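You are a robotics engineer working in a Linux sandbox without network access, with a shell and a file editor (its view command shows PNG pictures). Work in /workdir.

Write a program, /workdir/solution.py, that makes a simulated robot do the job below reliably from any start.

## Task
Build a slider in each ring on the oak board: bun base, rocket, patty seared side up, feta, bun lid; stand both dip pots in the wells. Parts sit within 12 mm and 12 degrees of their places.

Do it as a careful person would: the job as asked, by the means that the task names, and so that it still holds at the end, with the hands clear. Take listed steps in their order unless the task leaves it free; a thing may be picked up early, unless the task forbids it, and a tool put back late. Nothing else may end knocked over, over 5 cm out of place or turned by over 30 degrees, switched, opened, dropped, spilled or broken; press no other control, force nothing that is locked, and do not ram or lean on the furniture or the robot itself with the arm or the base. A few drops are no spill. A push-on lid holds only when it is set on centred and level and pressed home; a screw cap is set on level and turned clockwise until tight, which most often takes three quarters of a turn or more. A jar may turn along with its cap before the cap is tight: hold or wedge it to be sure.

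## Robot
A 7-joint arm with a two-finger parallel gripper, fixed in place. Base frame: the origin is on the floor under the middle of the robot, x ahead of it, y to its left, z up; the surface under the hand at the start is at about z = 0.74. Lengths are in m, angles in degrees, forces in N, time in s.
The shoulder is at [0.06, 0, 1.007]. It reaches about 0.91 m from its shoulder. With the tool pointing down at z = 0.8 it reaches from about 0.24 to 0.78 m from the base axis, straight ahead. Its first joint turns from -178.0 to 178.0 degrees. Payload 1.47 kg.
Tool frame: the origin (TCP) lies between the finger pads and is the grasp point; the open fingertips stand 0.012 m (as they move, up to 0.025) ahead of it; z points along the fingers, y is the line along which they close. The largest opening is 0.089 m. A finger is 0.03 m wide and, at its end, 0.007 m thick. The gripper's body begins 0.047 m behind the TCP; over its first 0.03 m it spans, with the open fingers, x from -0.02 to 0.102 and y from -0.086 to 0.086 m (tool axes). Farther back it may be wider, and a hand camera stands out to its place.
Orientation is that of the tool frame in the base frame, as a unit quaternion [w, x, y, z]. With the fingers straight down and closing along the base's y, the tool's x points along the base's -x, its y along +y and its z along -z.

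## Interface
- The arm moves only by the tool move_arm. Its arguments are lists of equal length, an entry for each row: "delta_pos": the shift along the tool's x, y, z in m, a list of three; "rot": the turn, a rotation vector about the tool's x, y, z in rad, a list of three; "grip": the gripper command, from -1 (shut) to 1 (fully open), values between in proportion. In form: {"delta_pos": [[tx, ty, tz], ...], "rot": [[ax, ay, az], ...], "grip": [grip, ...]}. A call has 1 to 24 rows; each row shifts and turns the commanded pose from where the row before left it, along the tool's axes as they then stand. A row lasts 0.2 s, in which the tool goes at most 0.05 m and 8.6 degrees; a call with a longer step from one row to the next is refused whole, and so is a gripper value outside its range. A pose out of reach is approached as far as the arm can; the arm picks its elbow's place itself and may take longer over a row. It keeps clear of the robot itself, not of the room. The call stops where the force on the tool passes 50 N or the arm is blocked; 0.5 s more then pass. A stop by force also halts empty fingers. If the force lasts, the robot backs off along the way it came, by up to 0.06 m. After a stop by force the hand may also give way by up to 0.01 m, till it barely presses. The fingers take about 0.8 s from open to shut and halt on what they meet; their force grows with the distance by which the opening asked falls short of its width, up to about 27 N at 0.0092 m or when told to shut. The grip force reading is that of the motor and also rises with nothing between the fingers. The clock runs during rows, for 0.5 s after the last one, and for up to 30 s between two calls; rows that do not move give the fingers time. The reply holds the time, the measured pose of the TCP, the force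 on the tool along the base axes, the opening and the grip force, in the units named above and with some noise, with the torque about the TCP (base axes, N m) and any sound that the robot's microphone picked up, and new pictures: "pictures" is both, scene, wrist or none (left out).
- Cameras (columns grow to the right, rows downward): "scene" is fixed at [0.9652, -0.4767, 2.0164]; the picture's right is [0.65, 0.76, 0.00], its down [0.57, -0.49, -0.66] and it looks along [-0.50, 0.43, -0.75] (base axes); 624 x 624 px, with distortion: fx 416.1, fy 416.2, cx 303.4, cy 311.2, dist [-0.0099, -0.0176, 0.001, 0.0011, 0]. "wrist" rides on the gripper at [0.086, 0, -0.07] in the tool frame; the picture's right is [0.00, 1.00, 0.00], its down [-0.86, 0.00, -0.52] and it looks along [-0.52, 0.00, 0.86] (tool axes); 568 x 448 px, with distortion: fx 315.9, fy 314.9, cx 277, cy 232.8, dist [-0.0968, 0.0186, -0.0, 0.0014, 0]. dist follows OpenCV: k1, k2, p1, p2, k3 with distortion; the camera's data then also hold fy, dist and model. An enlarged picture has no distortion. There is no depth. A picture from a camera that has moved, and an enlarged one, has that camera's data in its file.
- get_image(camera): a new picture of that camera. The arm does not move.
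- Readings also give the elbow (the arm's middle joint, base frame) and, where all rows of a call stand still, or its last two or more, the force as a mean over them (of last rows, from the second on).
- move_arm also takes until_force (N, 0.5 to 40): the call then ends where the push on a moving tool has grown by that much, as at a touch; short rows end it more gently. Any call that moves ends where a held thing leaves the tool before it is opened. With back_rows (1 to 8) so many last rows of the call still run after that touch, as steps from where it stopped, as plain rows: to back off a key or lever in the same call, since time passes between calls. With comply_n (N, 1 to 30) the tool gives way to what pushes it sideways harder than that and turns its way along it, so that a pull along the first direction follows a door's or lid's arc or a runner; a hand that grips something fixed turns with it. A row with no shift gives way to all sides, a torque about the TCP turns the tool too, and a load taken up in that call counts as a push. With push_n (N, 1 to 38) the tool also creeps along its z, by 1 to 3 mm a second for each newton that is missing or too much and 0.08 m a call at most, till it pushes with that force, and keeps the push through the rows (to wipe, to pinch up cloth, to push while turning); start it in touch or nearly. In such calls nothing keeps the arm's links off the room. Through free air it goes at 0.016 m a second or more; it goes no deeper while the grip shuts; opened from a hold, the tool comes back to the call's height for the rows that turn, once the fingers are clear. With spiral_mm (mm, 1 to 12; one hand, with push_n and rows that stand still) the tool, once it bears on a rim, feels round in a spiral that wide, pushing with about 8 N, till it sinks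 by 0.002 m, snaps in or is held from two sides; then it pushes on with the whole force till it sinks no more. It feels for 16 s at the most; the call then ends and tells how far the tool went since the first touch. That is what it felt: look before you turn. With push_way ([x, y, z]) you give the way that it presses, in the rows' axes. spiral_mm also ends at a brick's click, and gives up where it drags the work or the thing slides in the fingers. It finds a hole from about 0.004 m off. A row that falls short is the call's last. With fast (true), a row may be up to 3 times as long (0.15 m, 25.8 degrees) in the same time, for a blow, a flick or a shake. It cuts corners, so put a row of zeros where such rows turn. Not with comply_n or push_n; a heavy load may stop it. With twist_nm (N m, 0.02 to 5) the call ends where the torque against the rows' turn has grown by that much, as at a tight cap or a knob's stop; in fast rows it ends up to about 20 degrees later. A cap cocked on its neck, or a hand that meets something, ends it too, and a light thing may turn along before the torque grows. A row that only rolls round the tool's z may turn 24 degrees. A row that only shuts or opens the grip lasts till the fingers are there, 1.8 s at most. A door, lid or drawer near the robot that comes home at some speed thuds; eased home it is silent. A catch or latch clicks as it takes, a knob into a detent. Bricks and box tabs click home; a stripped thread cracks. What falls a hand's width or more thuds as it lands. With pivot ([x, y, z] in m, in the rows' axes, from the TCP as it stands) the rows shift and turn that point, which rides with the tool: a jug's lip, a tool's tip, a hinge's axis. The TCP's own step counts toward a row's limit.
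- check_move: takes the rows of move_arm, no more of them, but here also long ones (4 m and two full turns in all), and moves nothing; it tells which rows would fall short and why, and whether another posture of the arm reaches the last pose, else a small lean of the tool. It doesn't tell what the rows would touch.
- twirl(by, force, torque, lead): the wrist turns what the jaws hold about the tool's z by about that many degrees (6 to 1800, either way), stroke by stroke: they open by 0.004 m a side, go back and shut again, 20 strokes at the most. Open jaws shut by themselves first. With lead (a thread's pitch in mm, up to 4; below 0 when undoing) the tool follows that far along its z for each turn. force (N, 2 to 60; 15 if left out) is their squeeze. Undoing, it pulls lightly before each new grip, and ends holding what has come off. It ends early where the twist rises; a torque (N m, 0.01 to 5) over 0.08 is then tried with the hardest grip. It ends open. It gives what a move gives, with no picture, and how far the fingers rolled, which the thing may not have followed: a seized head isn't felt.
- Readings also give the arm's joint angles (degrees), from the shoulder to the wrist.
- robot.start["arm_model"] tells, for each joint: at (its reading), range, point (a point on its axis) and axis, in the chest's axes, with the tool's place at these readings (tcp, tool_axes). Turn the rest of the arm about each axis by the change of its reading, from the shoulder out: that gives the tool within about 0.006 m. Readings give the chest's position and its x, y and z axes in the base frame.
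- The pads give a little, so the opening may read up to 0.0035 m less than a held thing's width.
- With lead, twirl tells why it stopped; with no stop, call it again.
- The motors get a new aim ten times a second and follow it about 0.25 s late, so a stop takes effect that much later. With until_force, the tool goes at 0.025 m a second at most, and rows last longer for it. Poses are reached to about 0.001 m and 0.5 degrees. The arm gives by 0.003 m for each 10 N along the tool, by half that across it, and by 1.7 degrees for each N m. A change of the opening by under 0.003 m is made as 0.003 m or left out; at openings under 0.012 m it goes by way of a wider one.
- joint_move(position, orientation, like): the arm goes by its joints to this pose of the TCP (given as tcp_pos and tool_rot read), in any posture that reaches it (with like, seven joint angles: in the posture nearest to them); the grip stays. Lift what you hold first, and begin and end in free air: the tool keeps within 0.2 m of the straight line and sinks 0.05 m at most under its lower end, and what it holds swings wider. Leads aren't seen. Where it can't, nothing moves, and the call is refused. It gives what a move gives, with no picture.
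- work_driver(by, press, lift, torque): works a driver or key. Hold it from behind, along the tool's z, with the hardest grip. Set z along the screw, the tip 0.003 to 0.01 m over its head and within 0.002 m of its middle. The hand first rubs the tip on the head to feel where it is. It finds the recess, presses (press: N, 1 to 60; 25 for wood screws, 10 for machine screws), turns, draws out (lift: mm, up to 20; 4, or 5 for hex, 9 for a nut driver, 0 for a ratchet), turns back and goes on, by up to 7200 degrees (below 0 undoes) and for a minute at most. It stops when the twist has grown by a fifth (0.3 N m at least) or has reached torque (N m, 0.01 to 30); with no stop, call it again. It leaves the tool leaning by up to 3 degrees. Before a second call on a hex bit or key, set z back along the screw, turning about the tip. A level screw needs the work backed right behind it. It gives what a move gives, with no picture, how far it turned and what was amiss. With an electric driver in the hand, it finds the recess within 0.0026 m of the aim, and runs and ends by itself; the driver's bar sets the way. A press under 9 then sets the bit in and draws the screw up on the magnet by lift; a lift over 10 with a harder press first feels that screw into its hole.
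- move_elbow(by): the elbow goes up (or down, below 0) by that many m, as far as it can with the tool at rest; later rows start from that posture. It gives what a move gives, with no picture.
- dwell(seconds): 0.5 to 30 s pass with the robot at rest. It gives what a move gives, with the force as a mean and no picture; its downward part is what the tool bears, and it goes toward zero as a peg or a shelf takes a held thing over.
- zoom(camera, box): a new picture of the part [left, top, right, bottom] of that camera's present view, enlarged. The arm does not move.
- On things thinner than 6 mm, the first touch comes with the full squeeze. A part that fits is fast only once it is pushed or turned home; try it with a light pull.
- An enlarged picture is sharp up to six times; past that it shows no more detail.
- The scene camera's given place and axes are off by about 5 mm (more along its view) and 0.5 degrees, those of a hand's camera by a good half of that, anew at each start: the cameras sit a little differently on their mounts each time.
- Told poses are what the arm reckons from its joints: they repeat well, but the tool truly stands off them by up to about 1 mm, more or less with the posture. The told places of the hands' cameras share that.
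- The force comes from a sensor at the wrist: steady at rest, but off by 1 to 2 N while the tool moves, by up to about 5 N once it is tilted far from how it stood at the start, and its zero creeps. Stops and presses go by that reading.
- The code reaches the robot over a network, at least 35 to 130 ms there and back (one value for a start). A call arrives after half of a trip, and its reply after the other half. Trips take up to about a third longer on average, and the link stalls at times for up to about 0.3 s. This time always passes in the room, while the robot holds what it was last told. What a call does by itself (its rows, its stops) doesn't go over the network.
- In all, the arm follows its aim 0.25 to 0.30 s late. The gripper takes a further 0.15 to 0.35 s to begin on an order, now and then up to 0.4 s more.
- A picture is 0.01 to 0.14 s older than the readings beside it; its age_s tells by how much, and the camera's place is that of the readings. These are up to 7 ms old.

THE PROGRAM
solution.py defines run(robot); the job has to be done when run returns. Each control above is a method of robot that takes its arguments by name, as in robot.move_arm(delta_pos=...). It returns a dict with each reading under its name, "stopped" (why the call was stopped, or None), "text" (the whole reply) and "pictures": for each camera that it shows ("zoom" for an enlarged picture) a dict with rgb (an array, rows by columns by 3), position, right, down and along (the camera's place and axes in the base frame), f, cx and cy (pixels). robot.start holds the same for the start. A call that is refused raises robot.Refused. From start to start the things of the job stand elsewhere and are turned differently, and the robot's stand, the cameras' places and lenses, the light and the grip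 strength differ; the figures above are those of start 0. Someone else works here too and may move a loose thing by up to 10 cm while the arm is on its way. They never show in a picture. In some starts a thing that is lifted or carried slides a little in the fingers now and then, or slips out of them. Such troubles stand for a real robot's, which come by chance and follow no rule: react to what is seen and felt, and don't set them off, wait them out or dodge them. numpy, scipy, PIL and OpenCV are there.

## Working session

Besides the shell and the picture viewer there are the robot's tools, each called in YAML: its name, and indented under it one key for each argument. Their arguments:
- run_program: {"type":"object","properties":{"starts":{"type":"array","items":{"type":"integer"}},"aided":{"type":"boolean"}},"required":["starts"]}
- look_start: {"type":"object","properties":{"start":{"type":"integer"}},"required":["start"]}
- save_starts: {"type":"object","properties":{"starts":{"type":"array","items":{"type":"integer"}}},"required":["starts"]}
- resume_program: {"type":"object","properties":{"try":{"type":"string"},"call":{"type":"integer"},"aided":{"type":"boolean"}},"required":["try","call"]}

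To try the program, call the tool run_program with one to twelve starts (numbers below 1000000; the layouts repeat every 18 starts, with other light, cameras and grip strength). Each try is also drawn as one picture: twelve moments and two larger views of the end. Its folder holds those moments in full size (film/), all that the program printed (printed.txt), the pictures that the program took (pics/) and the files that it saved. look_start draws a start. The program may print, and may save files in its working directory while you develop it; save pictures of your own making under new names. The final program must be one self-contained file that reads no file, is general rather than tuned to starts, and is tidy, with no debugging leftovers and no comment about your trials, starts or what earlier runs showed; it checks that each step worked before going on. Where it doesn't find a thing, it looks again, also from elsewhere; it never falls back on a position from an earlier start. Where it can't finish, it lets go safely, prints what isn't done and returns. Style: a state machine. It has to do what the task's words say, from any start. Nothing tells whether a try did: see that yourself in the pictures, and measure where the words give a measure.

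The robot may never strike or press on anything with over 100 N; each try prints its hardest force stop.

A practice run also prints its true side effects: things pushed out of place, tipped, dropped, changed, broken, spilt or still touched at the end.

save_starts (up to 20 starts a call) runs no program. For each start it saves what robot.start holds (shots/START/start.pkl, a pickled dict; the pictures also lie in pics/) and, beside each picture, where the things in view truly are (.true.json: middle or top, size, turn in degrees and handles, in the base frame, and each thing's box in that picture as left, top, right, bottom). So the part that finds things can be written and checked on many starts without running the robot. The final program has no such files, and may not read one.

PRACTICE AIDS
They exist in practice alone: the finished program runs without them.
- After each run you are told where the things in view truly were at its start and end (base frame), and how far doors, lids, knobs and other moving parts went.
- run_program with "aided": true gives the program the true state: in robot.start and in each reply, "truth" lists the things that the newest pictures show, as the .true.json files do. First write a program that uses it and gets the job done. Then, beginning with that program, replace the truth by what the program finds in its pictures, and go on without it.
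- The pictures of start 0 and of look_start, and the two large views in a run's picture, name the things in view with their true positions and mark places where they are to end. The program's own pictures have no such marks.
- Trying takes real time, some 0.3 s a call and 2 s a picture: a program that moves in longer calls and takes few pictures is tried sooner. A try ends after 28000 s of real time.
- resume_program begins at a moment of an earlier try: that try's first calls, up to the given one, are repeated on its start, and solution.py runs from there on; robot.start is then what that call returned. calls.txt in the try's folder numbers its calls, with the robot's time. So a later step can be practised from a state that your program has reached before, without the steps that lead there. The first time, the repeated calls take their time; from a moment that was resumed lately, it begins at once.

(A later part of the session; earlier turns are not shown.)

```bash
cd /workdir; ls; wc -l src/*; cat src/10_head* src/20_geom* src/30_view*
```

```text
dev
pics
runs
shots
solution.py
src
start0
tmp
  120 src/10_head.py
   87 src/20_geom.py
  130 src/30_view.py
   26 src/35_colour.py
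  136 src/40_board.py
  172 src/50_parts.py
  188 src/55_table.py
  212 src/60_plan.py
   98 src/70_arm.py
  381 src/80_job.py
 1550 total
"""Build three sliders in the rings of the oak board and stand both dip pots in its wells.

The hand camera does all the looking. It is calibrated on the board's rings, the table is mapped,
and a state machine then moves one part at a time: look, grip lightly, carry low, measure the part
in the hand, set it down, look again. Lengths are in m, angles in degrees, forces in N.
"""
import copy
from collections import Counter
from dataclasses import dataclass, field, replace
from enum import Enum, auto
from functools import lru_cache

import cv2
import numpy as np
from scipy.optimize import least_squares, linprog
from scipy.spatial.transform import Rotation, Slerp

UP = np.array([0.0, 0.0, 1.0])

# The robot.
SHOULDER = np.array([0.06, 0.0, 1.007])
WRIST_BACK, WRIST_SIDE = 0.247, 0.076       # wrist centre: behind the TCP, beside the tool's axis
UPPER_ARM, FOREARM = 0.2977, 0.3512
UPPER_ARM_KINK, FOREARM_KINK = np.radians([10.16, 12.75])
MAX_ROWS = 24
FULL_OPENING = 0.089
PAD_HALF = 0.015
HAND_BOXES = (((-0.02, -0.086, -0.077), (0.075, 0.086, -0.044)),     # corners in the tool frame: the gripper's neck,
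              ((0.05, -0.045, -0.11), (0.102, 0.045, -0.068)),       # the camera,
              ((-0.055, -0.075, -0.17), (0.056, 0.075, -0.079)),     # the gripper's body
              ((-0.07, -0.13, -0.32), (0.07, 0.13, -0.19)))          # and the wrist
MAX_RANGE = 0.885                           # from the first joint's axis
CAMERA_AT = np.array([0.086, 0.0, -0.07])   # tool frame
CAMERA_ALONG = np.array([-0.518, 0.0, 0.855])
DOWN_LEAN = 31                              # the lean at which the camera looks straight down

# The furniture. Rings and wells are given along and across the board, from its middle.
TABLE_Z = 0.74
MAT_THICK = 0.008
BOARD_THICK = 0.018
BOARD_SIZE = (0.30, 0.17)
RINGS, RING_RADIUS = np.array([[-0.095, 0.035], [0.0, 0.035], [0.095, 0.035]]), 0.0318
WELLS, WELL_RADIUS = np.array([[-0.0475, -0.047], [0.0475, -0.047]]), 0.0213
WELL_DEPTH = 0.009
FOREIGN_HEIGHT, CLOTH_HEIGHT = 0.12, 0.015  # taken for things that are no part of the job

# The way of working.
GOOD_FIT = 0.45                             # of a part's outline, from 0 to 1
HOVER = 0.07                                # the hand looks at a part from this far above its grip
NUDGES = 0.002 * np.array([[0, 0], [1, 0], [-1, 0], [0, 1], [0, -1]])   # for a pot that meets its well's rim
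YAWS = np.arange(-150, 151, 10)             # of the hand, from the way that the arm points
LEANS = (-47, 70)                           # the least and the most that the hand can lean just above the table
TIPS_UPRIGHT = 66                           # let go at this tilt or less, a part falls the right way up
NEARBY = 0.13                               # what lies this near a part bears on its grip
LOOK_OPENING = 0.014                        # nearly shut fingers hide the least
SWEEPS = (((56, 28, 0, -28, -56), (-50, 0, 50)),    # bearings of the far and the near overviews,
          ((70, 42, 14, -14, -42, -70), (-66, -22, 22, 66)))    # and others for a second look
MAP_BOX = (0.0, 1.10, -0.80, 0.80)          # x from, x to, y from, y to

WOOD, OAK, BLUE, YELLOW, CRUMB, CRUST, GREEN, SEARED, WHITE, GREY, CLOTH, PAINT, RAW, TOAST, OTHER = range(15)
GROUND = (WOOD, OAK, BLUE, YELLOW)

# Paleness, redness and brightness against the table's wood, then the spread of paleness and of
# redness, and the spread of brightness downward (shadows) and upward.
PALETTE = {
    WOOD: (0.00, 0.00, 0.00, 0.075, 0.03, 0.45, 0.2),
    OAK: (0.00, 0.08, -0.25, 0.09, 0.03, 0.5, 0.2),
    BLUE: (0.92, -0.22, -0.27, 0.12, 0.06, 0.6, 0.2),
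    YELLOW: (-0.52, -0.28, 0.20, 0.10, 0.04, 0.6, 0.2),
    CRUMB: (0.14, -0.13, 0.33, 0.06, 0.03, 0.5, 0.2),
    CRUST: (-0.30, -0.04, 0.00, 0.06, 0.035, 0.5, 0.2),
    GREEN: (-0.30, -0.56, -0.45, 0.15, 0.08, 0.8, 0.25),
    SEARED: (-0.11, 0.28, -1.00, 0.13, 0.08, 0.7, 0.2),
    WHITE: (0.33, -0.09, 0.40, 0.05, 0.035, 0.4, 0.3),
    GREY: (0.36, -0.09, -0.60, 0.08, 0.04, 0.9, 0.3),
    CLOTH: (-0.24, 0.17, -0.25, 0.07, 0.04, 0.25, 0.2),
    PAINT: (0.25, -0.60, -0.50, 0.10, 0.10, 0.6, 0.4),
    RAW: (0.12, 0.19, -0.20, 0.06, 0.035, 0.4, 0.2),
    TOAST: (-0.02, -0.085, 0.22, 0.07, 0.022, 0.3, 0.2),
}


@dataclass(frozen=True)
class Kind:
    name: str
    radius: float
    height: float
    foot_radius: float
    colours: tuple          # its own colour, then what glare or shade make of it
    underside: tuple        # the colour by which its underside is told from its top, if it has one
    outline: tuple          # heights and radii of the circles that bound what shows in its colour
    rough: float            # how far its edge strays from these circles
    ask: float              # the opening that is asked for to grip it
    squeeze: tuple = (1.2, 6.0)     # least and most grip force: food keeps a dent from 7 N on
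    tip_gap: float = 0.002          # from its underside up to the fingertips
    leeway: float = 0.006           # farther from its place than this, it is set again
    play: float = 0.009             # slid farther than this in the fingers, it is gripped again

    def flight(self):
        """How high it is carried: a short fall if it slips, but one that leaves it below the fingers."""
        return max(self.height - self.tip_gap + 0.001, 0.012)

    def loose_opening(self):
        return 2 * self.radius + 0.010


BASE = Kind("bun base", 0.027, 0.016, 0.024, (CRUMB, WHITE), (TOAST,), ((0.011, 0.0268), (0.014, 0.0268)),
            rough=0.003, ask=0.045)
ROCKET = Kind("rocket", 0.025, 0.010, 0.025, (GREEN, PAINT), (), ((0.001, 0.0225), (0.006, 0.0225)),
              rough=0.004, ask=0.0455, tip_gap=0.0015, leeway=0.007)
PATTY = Kind("patty", 0.026, 0.018, 0.024, (SEARED, RAW), (RAW,), ((0.013, 0.023), (0.016, 0.023)),
             rough=0.003, ask=0.044)
FETA = Kind("feta", 0.022, 0.011, 0.021, (WHITE,), (), ((0.006, 0.0217), (0.010, 0.0217)),
            rough=0.001, ask=0.0421, tip_gap=0.0015)
LID = Kind("bun lid", 0.027, 0.022, 0.024, (CRUST,), (CRUMB, WHITE), ((0.007, 0.026), (0.013, 0.026), (0.019, 0.021)),
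           rough=0.003, ask=0.045)
POT = Kind("dip pot", 0.025, 0.036, 0.0185, (WHITE, CRUMB), (), ((0.030, 0.022),),
           rough=0.001, ask=0.045, squeeze=(5.0, 16.0), tip_gap=0.018, leeway=0.004, play=0.005)
POT_MOUTH = (0.036, 0.0236)                 # height and radius
LAYERS = (BASE, ROCKET, PATTY, FETA, LID)


# ---------------------------------------------------------------------------------------- geometry

def unit(v):
    return v / np.linalg.norm(v, axis=-1, keepdims=True)


def wrap(angle, period=360.0):
    return (angle + period / 2) % period - period / 2


def turn(axis, angle):
    return Rotation.from_euler(axis, angle, degrees=True).as_matrix()


def turn2(angle):
    return turn("z", angle)[:2, :2]


def heading(v):
    return float(np.degrees(np.arctan2(v[1], v[0])))


def azimuth(p):
    return heading(np.asarray(p)[:2] - SHOULDER[:2])


def apart(p, q):
    """Horizontal distance."""
    return float(np.hypot(p[0] - q[0], p[1] - q[1]))


def circle(count):
    angles = np.arange(count) * 2 * np.pi / count
    return np.stack([np.cos(angles), np.sin(angles)], -1)


def at_height(xy, z):
    xy = np.asarray(xy, float)[..., :2]
    return np.concatenate([xy, np.broadcast_to(z, xy.shape[:-1])[..., None]], -1)


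def tilt_of(normal):
    return float(np.degrees(np.arccos(np.clip(normal[2], -1, 1))))


def frame_on(normal):
    """The least rotation that takes the vertical to this normal."""
    axis = np.cross(UP, normal)
    axis = unit(axis) if np.linalg.norm(axis) > 1e-9 else np.array([1.0, 0.0, 0.0])
    return Rotation.from_rotvec(axis * np.radians(tilt_of(normal))).as_matrix()


def angle_between(first, second):
    """The angle of the turn from one set of axes to another."""
    return float(np.degrees(np.arccos(np.clip((np.trace(first.T @ second) - 1) / 2, -1, 1))))


def tool_rotation(yaw, lean=0.0):
    """Fingers down, the camera's side towards yaw, the fingers swung towards that side by lean."""
    return turn("z", yaw) @ turn("y", -lean) @ np.diag([1.0, -1.0, -1.0])


def tip_ahead(opening):
    """How far the fingertips stand ahead of the TCP; they move on an arc."""
    return float(np.sqrt(0.055 ** 2 - (opening / 2 - 0.009) ** 2) - 0.0297)


def finger_boxes(opening):
    """Boxes (low corner, high corner) in the tool frame that enclose both fingers."""
    tip, boxes = tip_ahead(opening), []
    for start, end, half, thick in ((0.0, 0.018, 0.015, 0.007), (0.018, 0.040, 0.016, 0.015),
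                                    (0.040, 0.075, 0.018, 0.030)):
        for inner, outer in ((opening / 2, opening / 2 + thick), (-opening / 2 - thick, -opening / 2)):
            boxes.append((np.array([-half, inner, tip - end]), np.array([half, outer, tip - start])))
    return boxes


def box_points(low, high, spacing):
    """Points on the faces of a box."""
    ticks = [np.linspace(a, b, max(2, int(np.ceil((b - a) / spacing)) + 1)) for a, b in zip(low, high)]
    points = np.stack(np.meshgrid(*ticks), -1).reshape(-1, 3)
    return points[(np.isclose(points, low) | np.isclose(points, high)).any(1)]


SPOKES = circle(48)


# ---------------------------------------------------------------------------------------- pictures

class Grid:
    """A square raster on a level plane; rows run along x, columns along y."""

    def __init__(self, box, cell):
        self.cell = cell
        self.origin = np.array([box[0], box[2]])
        self.shape = (int(round((box[1] - box[0]) / cell)), int(round((box[3] - box[2]) / cell)))

    def points(self):
        return self.place(np.stack(np.indices(self.shape), -1))

    def place(self, index):
        return self.origin + np.asarray(index) * self.cell

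    def read(self, raster, xy):
        index = np.rint((xy[..., :2] - self.origin) / self.cell).astype(int)
        return raster[index[..., 0].clip(0, self.shape[0] - 1), index[..., 1].clip(0, self.shape[1] - 1)]


def sample(image, pixels, outside=0):
    """Bilinear values of an image at a two-dimensional array of pixel places."""
    return cv2.remap(image, pixels.astype(np.float32), None, cv2.INTER_LINEAR,
                     borderMode=cv2.BORDER_CONSTANT, borderValue=outside)


def disc(radius):
    size = 2 * int(round(radius)) + 1
    return cv2.getStructuringElement(cv2.MORPH_ELLIPSE, (size, size))


def opened(mask, radius):
    """The mask without its specks and thin lines."""
    return cv2.morphologyEx(mask.astype(np.uint8), cv2.MORPH_OPEN, disc(radius))


def peaks(score, floor, radius):
    """Indices of the local maxima above floor, the best first, at least radius apart."""
    window = np.ones((int(radius) | 1,) * 2, np.uint8)
    found = np.argwhere((score >= cv2.dilate(score, window)) & (score > floor))
    kept = []
    for index in sorted(found, key=lambda i: -score[tuple(i)]):
        if all(np.linalg.norm(index - other) >= radius for other in kept):
            kept.append(index)
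    return kept


class View:
    """A picture of the hand camera with the camera's pose; mount corrects the pose that was told."""

    def __init__(self, picture, tool, opening, mount):
        self.rgb = np.asarray(picture["rgb"])
        self.tool, self.opening = tool, opening
        self.told_place = np.asarray(picture["position"], float)
        self.told_axes = Rotation.from_matrix(
            np.stack([picture["right"], picture["down"], picture["along"]], 1)).as_matrix()
        self.matrix = np.array([[picture["f"], 0, picture["cx"]],
                                [0, picture.get("fy", picture["f"]), picture["cy"]], [0, 0, 1]], float)
        self.dist = np.asarray(picture.get("dist", np.zeros(5)), float)
        self.grey = np.log(self.rgb.astype(np.float32).mean(2) + 6)
        self.labels = None
        self.remount(mount)

    def aim(self, mount):
        self.place = self.told_place + self.told_axes @ mount[:3]
        self.axes = self.told_axes @ Rotation.from_rotvec(mount[3:]).as_matrix()

    def remount(self, mount):
        """Take up a mount correction and mark the pixels that the fingers do not hide."""
        self.aim(mount)
        self.clear = np.pad(np.ones(np.subtract(self.grey.shape, 6), np.float32), 3)
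        position, rotation = self.tool
        fingers = [position + box_points(low, high, 0.01) @ rotation.T for low, high in finger_boxes(self.opening)]
        self.clear = self.behind(fingers, 4 if mount.any() else 16).clear

    def shadow(self, points, margin):
        """The pixels that a convex body covers."""
        covered = np.zeros(self.grey.shape, np.uint8)
        pixels = self.project(points)
        pixels = pixels[np.abs(pixels).max(1) < 2000]
        if len(pixels) > 2:
            cv2.fillConvexPoly(covered, cv2.convexHull(np.rint(pixels).astype(np.int32)), 1)
        return cv2.dilate(covered, disc(margin)) > 0

    def behind(self, bodies, margin=2):
        """This view with all that these bodies hide marked as unseen."""
        view = copy.copy(self)
        for points in bodies:
            view.clear = view.clear * ~self.shadow(points, margin)
        return view

    def apart_from(self, parts):
        """This view with the colours that these parts account for wiped out."""
        view = copy.copy(self)
        for part in parts:
            own = self.shadow(part.body(0.005), 1) & np.isin(self.labels, part.kind.colours + part.kind.underside * part.tumbled)
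            view.labels = np.where(own, OTHER, view.labels).astype(np.uint8)
        return view

    def mask(self, colours):
        return np.isin(np.arange(OTHER + 1), colours).astype(np.float32)[self.labels]

    def project(self, points):
        local = (points - self.place) @ self.axes
        depth = np.maximum(local[..., 2], 1e-3)
        x, y = local[..., 0] / depth, local[..., 1] / depth
        k1, k2, p1, p2, k3 = self.dist
        r2 = x * x + y * y
        gain = 1 + r2 * (k1 + r2 * (k2 + r2 * k3))
        bent = np.stack([x * gain + 2 * p1 * x * y + p2 * (r2 + 2 * x * x),
                         y * gain + p1 * (r2 + 2 * y * y) + 2 * p2 * x * y], -1)
        pixels = bent * np.diag(self.matrix)[:2] + self.matrix[:2, 2]
        return np.where((r2 < 4)[..., None], pixels, -1e4)

    def sights(self, pixels):
        """Directions through pixels in the camera's own axes."""
        flat = cv2.undistortPointsIter(np.asarray(pixels, float).reshape(-1, 1, 2), self.matrix, self.dist,
                                       None, None, (cv2.TERM_CRITERIA_COUNT, 15, 0))
        return at_height(flat.reshape(-1, 2), 1.0)

    def on_plane(self, sights, z):
        rays = sights @ self.axes.T
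        return (self.place + rays * ((z - self.place[2]) / rays[:, 2])[:, None])[:, :2]

    def sees(self, points):
        """The share of these points that lie in the open part of the picture."""
        return float(sample(self.clear, self.project(points).reshape(1, -1, 2)).mean())
```

```bash
cd /workdir; cat src/70_arm*; cat tmp/e5.py
```

```text
# ---------------------------------------------------------------------------------------- the arm

class Arm:
    """The robot's controls in terms of poses in the base frame. A move tells whether it got through."""

    def __init__(self, robot):
        self.robot, self.ask = robot, FULL_OPENING
        self.note(robot.start)

    def note(self, reply):
        w, x, y, z = reply["tool_rot"]
        self.pose = np.array(reply["tcp_pos"], float), Rotation.from_quat([x, y, z, w]).as_matrix()
        self.opening, self.squeeze, self.joints = reply["width"], reply["gripper_force"], reply["joint angles"]
        return not reply["stopped"]

    def rows(self, poses, **guard):
        """Go through the poses, a row for each."""
        poses = list(poses)
        while poses:
            (position, rotation), shifts, turns = self.pose, [], []
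            while poses and len(shifts) < MAX_ROWS:
                shift = (poses[0][0] - position) @ rotation
                spin = Rotation.from_matrix(rotation.T @ poses[0][1]).as_rotvec()
                share = 1 / max(1.0, np.linalg.norm(shift) / 0.048, np.linalg.norm(spin) / 0.14)
                position = position + rotation @ (share * shift)
                rotation = rotation @ Rotation.from_rotvec(share * spin).as_matrix()
                shifts.append((share * shift).tolist())
                turns.append((share * spin).tolist())
                if share == 1:
                    poses.pop(0)
            grip = [float(np.clip(2 * self.ask / FULL_OPENING - 1, -1, 1))] * len(shifts)
            if not self.note(self.robot.move_arm(delta_pos=shifts, rot=turns, grip=grip, **guard)):
                return False
        return True

    def glide(self, poses, step=0.045, **guard):
        """Follow a path of poses, easing in and out, with rows of at most this length."""
        poses = [self.pose] + list(poses)
        lengths = [max(np.linalg.norm(b[0] - a[0]) / step, angle_between(a[1], b[1]) / 7.5, 1e-6)
                   for a, b in zip(poses, poses[1:])]
        knots = np.concatenate([[0], np.cumsum(lengths)]) / sum(lengths)
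        s = np.linspace(0, 1, int(1.5 * sum(lengths)) + 3)[1:]
        marks = np.clip(3 * s ** 2 - 2 * s ** 3, 0, knots[-1])
        positions = np.stack([np.interp(marks, knots, column) for column in np.array([p for p, _ in poses]).T], 1)
        rotations = Slerp(knots, Rotation.from_matrix([r for _, r in poses]))(marks).as_matrix()
        return self.rows(list(zip(positions, rotations)) + [poses[-1]], **guard)

    def feel(self, pose, step, force):
        """Go straight to the pose in one call of even rows and stop at a touch."""
        count = int(np.clip(np.ceil(np.linalg.norm(pose[0] - self.pose[0]) / step), 1, MAX_ROWS))
        line = np.linspace(self.pose[0], pose[0], count + 1)[1:]
        return self.rows([(position, pose[1]) for position in line], until_force=force)

    def rise_to(self, z):
        return self.pose[0][2] >= z or self.glide([raised(self.pose, z - self.pose[0][2])])

    def jump(self, pose):
        """Go by the joints, high above the table, into the usual posture."""
        x, y, z, w = Rotation.from_matrix(pose[1]).as_quat().tolist()
        try:
            return self.note(self.robot.joint_move(position=pose[0].tolist(), orientation=[w, x, y, z],
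                                                   like=posture(pose)[0].tolist()))
        except self.robot.Refused:
            return self.glide(sweep(self.pose, pose))

    def open_to(self, opening):
        self.ask = opening
        return self.rows([self.pose])

    def grip_force(self):
        """The grip force, steadied over a few readings."""
        readings = [self.squeeze]
        for _ in range(2):
            self.note(self.robot.dwell(seconds=0.5))
            readings.append(self.squeeze)
        return float(np.median(readings))

    def close_on(self, kind):
        """Close until the force is right for this kind. The fingers only take steps of over 3 mm."""
        least, most = kind.squeeze
        ask = kind.ask
        for _ in range(4):
            self.open_to(ask)
            force = self.squeeze if self.squeeze > least + 0.4 else self.grip_force()
            if least <= force <= most:
                return True
            ask += 0.0007 if force > most else -0.0007
            self.open_to(ask + 0.005)
        return False

    def holds(self):
        """Whether something still keeps the fingers apart."""
        return self.squeeze > 0.9 or self.grip_force() > 0.5

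    def picture(self, mount):
        return View(self.robot.get_image(camera="wrist")["pictures"]["wrist"], self.pose, self.opening, mount)
def run(robot):
    a=Arm(robot); g=lambda w:2*w/89-1; Z=[0,0,0]; T=[robot.start['time_s']]
    def mv(ws,d=0):
        r=robot.move_arm(delta_pos=[[d*(-1)**i,0,0] for i in range(len(ws))],rot=[Z]*len(ws),grip=[g(w) for w in ws]); a.note(r); dt=r['time_s']-T[0]; T[0]=r['time_s']
        return r['width']*1e3,r['gripper_force'],dt,bool(r['stopped'])
    a.jump(look_pose(np.array([.5,.25,.74]),.4,20,31)); ts=robot.get_image(camera='wrist')['truth']
    ts=sorted([t for t in ts if t['name'].startswith('bun') and t['tilt']<2],key=lambda t:apart(t['centre'],(.45,.25)))
    M={'A70':(70,[45],0),'D70':(70,[45]*6,.0002),'D78':(78,[45]*6,.0002),'D74':(74,[45]*6,.0002),'D63':(63.2,[45]*6,.0002),'D58':(58,[45]*6,.0002),'D54':(54,[45]*6,.0002),'W70':(70,[45]*6,.002),'air':(89,[64],0),'airD':(89,[64]*4,.0002)}
    out={k:[] for k in M}
    for t in ts[:2]:
        c=np.array(t['centre']); z=c[2]-t['size'][2]/2+.003+tip_ahead(.045); R=tool_rotation(azimuth(c)); a.ask=.07
        a.rise_to(.85); a.glide(sweep(a.pose,(at_height(c,.85),R))); a.glide([(at_height(c,z+.03),R)]); a.feel((at_height(c,z),R),.004,3.5)
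        for i in range(6):
            for k,(o,ws,d) in M.items():
                mv([70]); o==70 or mv([o]); w,f1,dt,st=mv(ws,d); w2,f2,dt2,st2=mv([ws[0]]*4,.0002)
                out[k].append('%.1f/%.1f/%.1fs%s'%(w,f1,dt,'!'*st)+('>%.1f/%.1f%s'%(w2,f2,'!'*st2) if abs(w2-w)>.5 or st2 else ''))
        mv([70])
    open('out.txt','w').write('\n'.join(k+' '+' '.join(v) for k,v in out.items())+'\n')
    a.ask=.07; a.rise_to(.9)
```

```bash
cd /workdir; cat src/80_job*
```

```text
# ---------------------------------------------------------------------------------------- the job

class State(Enum):
    SURVEY = auto()     # map the table from above and take stock of the seats
    CHOOSE = auto()     # pick the next part and its seat
    APPROACH = auto()   # hover over the part and look again
    GRIP = auto()
    CARRY = auto()
    AIM = auto()        # measure the part in the hand and check its seat
    SET_DOWN = auto()
    CHECK = auto()      # see that the part sits in its place
    RECOVER = auto()    # after a slip or a knock: let go and get clear
    REVIEW = auto()     # look over the finished board
    END = auto()


class Job:
    def __init__(self, robot):
        self.arm = Arm(robot)
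        self.seats = ([Seat(f"ring {n}", ring, LAYERS) for n, ring in enumerate(RINGS, 1)]
                      + [Seat(f"well {n}", well, (POT,), WELL_DEPTH) for n, well in enumerate(WELLS, 1)])
        self.mount, self.wood = np.zeros(6), None
        self.board = self.table = None
        self.part = self.seat = self.goal = self.grip = self.hold = self.release = None
        self.stale = False      # the map is known to be out of date
        self.mishaps = []       # the kinds of the parts with which something went wrong, and where
        self.tries = Counter()

    def run(self):
        state = State.SURVEY
        while state is not State.END:
            state = self.step(state)
        self.finish()

    def step(self, state):
        self.tries[state] += 1
        if not self.hold and (self.tries[State.SURVEY] > 25 or self.tries[State.APPROACH] > 90):
            return State.END
        return getattr(self, "do_" + state.name.lower())()

    def finish(self):
        self.rise()
        self.arm.open_to(FULL_OPENING)
        self.arm.jump(self.overview(0))
        undone = [f"{seat.name} lacks " + ", ".join(kind.name for kind in seat.missing())
                  for seat in self.seats if seat.missing()]
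        print("Not done: " + "; ".join(undone) + "." if undone else "All three sliders and both pots are in place.")

    # -- looking and moving

    def level(self):
        return self.board.top - BOARD_THICK if self.board else TABLE_Z

    def look(self):
        view = self.arm.picture(self.mount)
        if self.wood is not None:
            label_colours(view, self.wood)
        return view

    def look_from(self, pose):
        self.rise()
        self.arm.jump(pose)
        return self.look()

    def overview(self, swing, reach=0.5, distance=0.5, lean=DOWN_LEAN):
        return look_pose(at_height(SHOULDER[:2] + turn2(swing) @ [reach, 0], self.level()), distance, swing, lean)

    def board_view(self, distance, turned, lean=DOWN_LEAN):
        middle = at_height(self.board.middle, self.board.top)
        return self.look_from(look_pose(middle, distance, azimuth(middle) + turned, lean))

    def stock_view(self):
        """A view of all the seats: the board lies across the picture, above the fingers."""
        yaw = azimuth(self.board.middle) + wrap(self.board.yaw + 90 - azimuth(self.board.middle), 180)
        point = at_height(self.board.middle - turn2(yaw) @ [0.055, 0], self.board.top)
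        return self.look_from(look_pose(point, 0.36, yaw, DOWN_LEAN))

    def rise(self):
        return self.arm.rise_to(self.level() + 0.18)

    def others(self):
        return [part for part in self.table.loose + self.table.placed() if part is not self.part]

    def travel(self, pose):
        """Take the empty hand to a pose over the table, by way of the usual posture if the elbow has strayed."""
        if abs(self.arm.joints[2]) > 35:
            self.rise()
            self.arm.jump(self.overview(azimuth(self.arm.pose[0]), 0.5, 0.33))
        parts = self.table.loose + self.table.placed()
        return self.arm.glide(plan_route(self.table, self.arm.pose, pose, parts, FULL_OPENING))

    # -- finding the board and taking stock

    def set_up(self, views):
        """Calibrate the camera on the board's rings and feel how high the board is."""
        views += [self.board_view(*how) for how in ((0.30, -85), (0.25, 0, 0), (0.30, 85))]
        fit = calibrate(views, self.board, self.mount, 0.005, 0.005)
        if not fit:
            return False
        self.board = fit[1]
        for view in views:
            view.remount(fit[0])
        self.table = Table(views, self.board, self.seats)
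        spot = max(self.board.place(RINGS[[1, 0, 2]]), key=lambda xy: min(
            [apart(xy, part.foot) for part in self.table.loose] + [0.08]))
        touch = at_height(spot, self.board.top + tip_ahead(LOOK_OPENING)), tool_rotation(azimuth(spot))
        self.travel(raised(touch, HOVER))
        views.append(self.look())
        if self.arm.feel(raised(touch, 0.008), 0.005, 4.0) and not self.arm.feel(raised(touch, -0.008), 0.0007, 2.5):
            felt = self.arm.pose[0][2] - tip_ahead(self.arm.opening)
            fit = calibrate(views, replace(self.board, top=felt), self.mount, 0.005, 0.00002) or fit
        self.mount, self.board = fit
        for view in views:
            view.remount(self.mount)
        return True

    def refind_board(self, views, found):
        """Follow the board if it has been moved, with all that stands on it."""
        fit = calibrate(views, replace(found, top=self.board.top), self.mount, 0.00002, 0.00002)
        old, new = self.board, fit[1] if fit else found
        new.yaw = old.yaw + wrap(new.yaw - old.yaw, 180)
        if max(map(apart, old.place(RINGS), new.place(RINGS))) > (0.003 if fit else 0.012):
            self.board = new
            for part in self.table.placed():
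                part.foot[:2] = new.place((part.foot[:2] - old.middle) @ turn2(old.yaw))
        for view in views:
            view.remount(self.mount)

    def shows(self, views, seat, count):
        """Whether the seat has on top the colour that goes with this number of layers."""
        top = seat.pose(self.board, max(count - 1, 0))
        height, colours = (top.kind.outline[-1][0], with_shade(top.kind.colours)) if count else (0.0, (OAK, WOOD))
        return face_share(views, top, colours, height) > 0.65

    def note_top(self, seat, layer, part):
        """Make this part the seat's top layer if it is in its place; if it is not, it counts as loose."""
        lenience = 0.003 * (self.tries[seat, layer] >= 3 or self.tries["checked", seat, layer] > 0)
        in_place = apart(part.foot, seat.pose(self.board, layer).foot) < part.kind.leeway + lenience
        seat.parts[layer:] = [part] if in_place else []
        self.tries["checked", seat, layer] = int(in_place)
        return in_place

    def take_stock(self, views):
        """Strike from each seat's record the layers that the views show to be gone or out of place."""
        for seat in self.seats:
            for layer in reversed(range(len(seat.parts))):
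                part, fit = fit_part(views, seat.pose(self.board, layer), colour_edge, 0.020)
                if fit > GOOD_FIT and (layer == len(seat.parts) - 1 or self.shows(views, seat, layer + 1)):
                    self.note_top(seat, layer, part)
                    break
            else:
                if self.shows(views, seat, 0):
                    seat.parts.clear()

    def note_mishap(self, part):
        self.mishaps.append((part.kind, part.foot[:2].copy()))
        self.stale = True

    def mishap_views(self):
        """Views from three sides of the place where something last went wrong."""
        offset = self.mishaps[-1][1] - SHOULDER[:2]
        place = at_height(SHOULDER[:2] + unit(offset) * np.clip(np.linalg.norm(offset), 0.3, 0.62), self.level())
        return [self.look_from(look_pose(place, 0.33, azimuth(place) + turned, 5)) for turned in (-100, 0, 100)]

    # -- the states

    def do_survey(self):
        self.rise()
        self.arm.open_to(LOOK_OPENING)
        side = 1 if azimuth(self.arm.pose[0]) > 0 else -1
        outer, inner = SWEEPS[(self.tries[State.SURVEY] - 1) % 2]
        views = self.mishap_views() if self.mishaps else []
        far = [self.look_from(self.overview(side * swing)) for swing in outer]
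        views += far + [self.look_from(self.overview(side * swing, 0.21, 0.46, 0)) for swing in inner]
        if self.table is None:
            self.wood = wood_shade(far)
            for view in views:
                label_colours(view, self.wood)
        found = find_board(views, self.level() + BOARD_THICK)
        if found and self.table:
            self.refind_board(views, found)
            views.append(self.stock_view())
            self.take_stock(views)
        elif found:
            self.board = found
            found = self.set_up(views)
        if not found:
            self.tries["no board"] += 1
            return State.SURVEY if self.tries["no board"] < 4 else State.END
        self.table, self.stale = Table(views, self.board, self.seats, self.mishaps), False
        return State.CHOOSE

    def do_choose(self):
        if self.stale:
            return State.SURVEY
        open_seats = [seat for seat in self.seats if seat.missing()]
        if not open_seats:
            return State.REVIEW
        for kind in LAYERS + (POT,):
            seats = [seat for seat in open_seats if seat.missing()[0] is kind and self.tries[seat, len(seat.parts)] < 7]
            if seats and self.assign(kind, seats):
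                return State.APPROACH
            if seats and self.tries["no", kind] < 3:
                self.tries["no", kind] += 1
                return State.SURVEY
        return State.END

    def assign(self, kind, seats):
        """Choose a part that can be gripped and a seat for it; what lies in the seat's way is moved first."""
        goals = {seat: seat.pose(self.board, len(seat.parts)) for seat in seats}
        parts = [part for part in self.table.loose if part.kind is kind and self.tries[self.place_key(part)] < 6]
        parts.sort(key=lambda part: (self.tries[self.place_key(part)] // 2, apart(part.foot, self.board.middle)))
        for part in parts:
            nearest, *_, farthest = sorted(seats * 2, key=lambda seat: apart(goals[seat].foot, part.foot))
            self.seat = nearest if self.board.covers(part.foot) else farthest
            self.part, self.goal = part, goals[self.seat]
            for other in self.table.loose:
                if other is not part and apart(other.foot, self.goal.foot) < other.kind.radius + kind.radius + 0.012:
                    self.part, self.seat = other, None
            if self.plan():
                return True
        return False

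    @staticmethod
    def place_key(part):
        return part.kind, *np.round(part.foot[:2] / 0.04)

    def plan(self):
        """Plan the grip. A tumbled part and a pot that may stand askew are first set down on level ground."""
        part = self.part
        if part.tumbled or part.kind is POT and self.table.may_stand_askew(part):
            self.seat = None
        for goal in [self.goal] if self.seat else self.table.free_spots(part, 0.09 if part.tumbled else 0.06):
            self.goal, self.grip = goal, (plan_righting if part.tumbled else plan_grip)(self.table, part, goal)
            if self.grip:
                return True
        return False

    def do_approach(self):
        _, pose, self.arm.ask = self.grip
        place, mapped = self.place_key(self.part), self.part.foot
        self.tries[place] += 1
        if not self.travel(raised(pose, HOVER)):
            return State.RECOVER
        view = self.look()
        if not self.table.confirm(view, self.part, GOOD_FIT if self.tries[place] == 1 else 0.25):
            self.note_mishap(self.part)
            return State.SURVEY
        if not self.table.as_mapped(view, self.part) and self.tries[place] == 1:
            return State.SURVEY
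        if self.part.tumbled:
            self.grip = self.grip[0], (pose[0] + self.part.foot - mapped, pose[1]), self.grip[2]
        else:
            self.grip = plan_grip(self.table, self.part, self.goal, near=pose[1])
        return State.GRIP if self.grip else State.CHOOSE

    def do_grip(self):
        _, pose, self.arm.ask = self.grip
        over = raised(pose, np.ptp(self.part.body()[:, 2]) - self.part.kind.tip_gap + 0.012)
        if not self.arm.glide(sweep(self.arm.pose, raised(pose, HOVER - 0.01))[1:] + [over], 0.03):
            return State.RECOVER
        if not self.arm.feel(pose, 0.004, 3.5):
            if self.arm.pose[0][2] > pose[0][2] + 0.004:
                return State.RECOVER
            self.arm.glide([raised(self.arm.pose, 0.002)])
        else:
            self.arm.rows([pose])
        if not self.arm.close_on(self.part.kind):
            return State.RECOVER
        self.hold = squared_up(self.part.in_frame(self.arm.pose))
        self.table.loose.remove(self.part)
        return State.CARRY if self.arm.glide([raised(self.arm.pose, 0.012)], 0.012) else State.RECOVER

    def held(self):
        return self.hold.carried_by(self.arm.pose)

    def do_carry(self):
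        release = plan_release(self.table, self.hold, self.goal, self.others(), self.arm.pose[1])
        if release is None or not self.arm.holds():
            return State.RECOVER
        self.release = release[1]
        over = raised(self.release, self.hold.kind.flight() + (self.seat.depth if self.seat else 0.0))
        route = plan_route(self.table, self.arm.pose, over, self.others(), self.arm.opening, self.hold)
        if not (self.arm.glide(route, 0.03) and self.arm.holds()):
            return State.RECOVER
        return State.AIM if self.seat else State.SET_DOWN

    def do_aim(self):
        view, held = self.look(), self.held()
        seen, fit = fit_close(view, held, 0.016)
        slid = fit > 0.3 and abs((seen.foot - held.foot) @ held.axes[:, 0]) > held.kind.play
        view = view.behind([held.body(0.003), seen.body(0.003)])
        self.stale = not board_in_place(view, self.board)
        if (slid or self.stale) and self.doubt():
            return self.set_aside()
        if self.seat.depth and fit > 0.3:
            shift, _ = fit_shift(*well_rim(view, self.goal.foot[:2], self.board.top, 0.005), 0.0005)
            shift = np.clip(shift - (seen.foot - held.foot)[:2], -0.004, 0.004)
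            self.release = self.release[0] + at_height(shift, 0.0), self.release[1]
        return State.SET_DOWN

    def doubt(self):
        """Count a doubt about this layer of the seat, and tell whether to act on it."""
        key = "doubts", self.seat, len(self.seat.parts)
        self.tries[key] += 1
        return self.tries[key] <= 2

    def set_aside(self):
        """Make a free spot the goal of the held part."""
        spots = self.table.free_spots(self.held(), 0.06)
        self.seat = None
        self.goal = next((spot for spot in spots if plan_release(
            self.table, self.hold, spot, self.others(), self.arm.pose[1])), self.goal)
        return State.CARRY

    def sink_pot(self):
        """Lower the held pot into its well, with small nudges if it meets the rim. True once it is in."""
        position, rotation = self.release
        for nudge in at_height(NUDGES, 0.0) @ turn("z", heading(rotation[:, 0])).T:
            pose = position + nudge, rotation
            self.arm.glide([raised(pose, WELL_DEPTH + 0.005)], 0.012)
            self.arm.feel(raised(pose, -0.003), 0.001, 4.0)
            if self.arm.pose[0][2] < position[2] + 0.5 * WELL_DEPTH:
                return True
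        return False

    def do_set_down(self):
        if self.seat and self.seat.depth:
            if not self.sink_pot():
                return State.RECOVER
        elif self.arm.feel(raised(self.release, -0.006 if self.seat else -0.015), 0.001, 2.0):
            if self.seat and self.doubt():
                return State.RECOVER
        elif self.seat and self.arm.pose[0][2] > self.release[0][2] + 0.010 and self.doubt():
            return State.RECOVER
        self.arm.open_to(self.hold.kind.loose_opening())
        self.hold = None
        self.arm.ask += 0.004
        return State.CHECK if self.arm.glide([raised(self.arm.pose, HOVER)], 0.03) else State.RECOVER

    def do_check(self):
        if self.part.tumbled:
            self.note_mishap(self.goal)
            return State.SURVEY
        view = self.look()
        if self.seat is None:
            self.table.loose.append(self.goal)
            self.stale |= not self.table.confirm(view, self.goal, GOOD_FIT)
            return State.CHOOSE
        layer = len(self.seat.parts)
        self.tries[self.seat, layer] += 1
        self.seat.parts.append(self.goal)
        part, fit = fit_close(view, self.goal, 0.020)
        if not (board_in_place(view, self.board) and fit > GOOD_FIT and self.note_top(self.seat, layer, part)):
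            self.note_mishap(self.goal)
        return State.CHOOSE

    def do_recover(self):
        self.note_mishap(self.held() if self.hold else self.part)
        if self.hold and self.arm.holds():
            self.tries["knocks"] += 1
            if self.tries["knocks"] < 8:
                return self.set_aside()
            for _ in range(6):
                if not self.arm.feel(raised(self.arm.pose, -0.024), 0.001, 2.5):
                    break
        self.hold = None
        self.arm.open_to(max(self.arm.ask, self.part.kind.loose_opening()))
        return State.SURVEY

    def do_review(self):
        self.rise()
        self.arm.open_to(LOOK_OPENING)
        self.take_stock([self.board_view(0.36, -80), self.stock_view(), self.board_view(0.36, 80)])
        return State.SURVEY if any(seat.missing() for seat in self.seats) else State.END


def run(robot):
    Job(robot).run()
```

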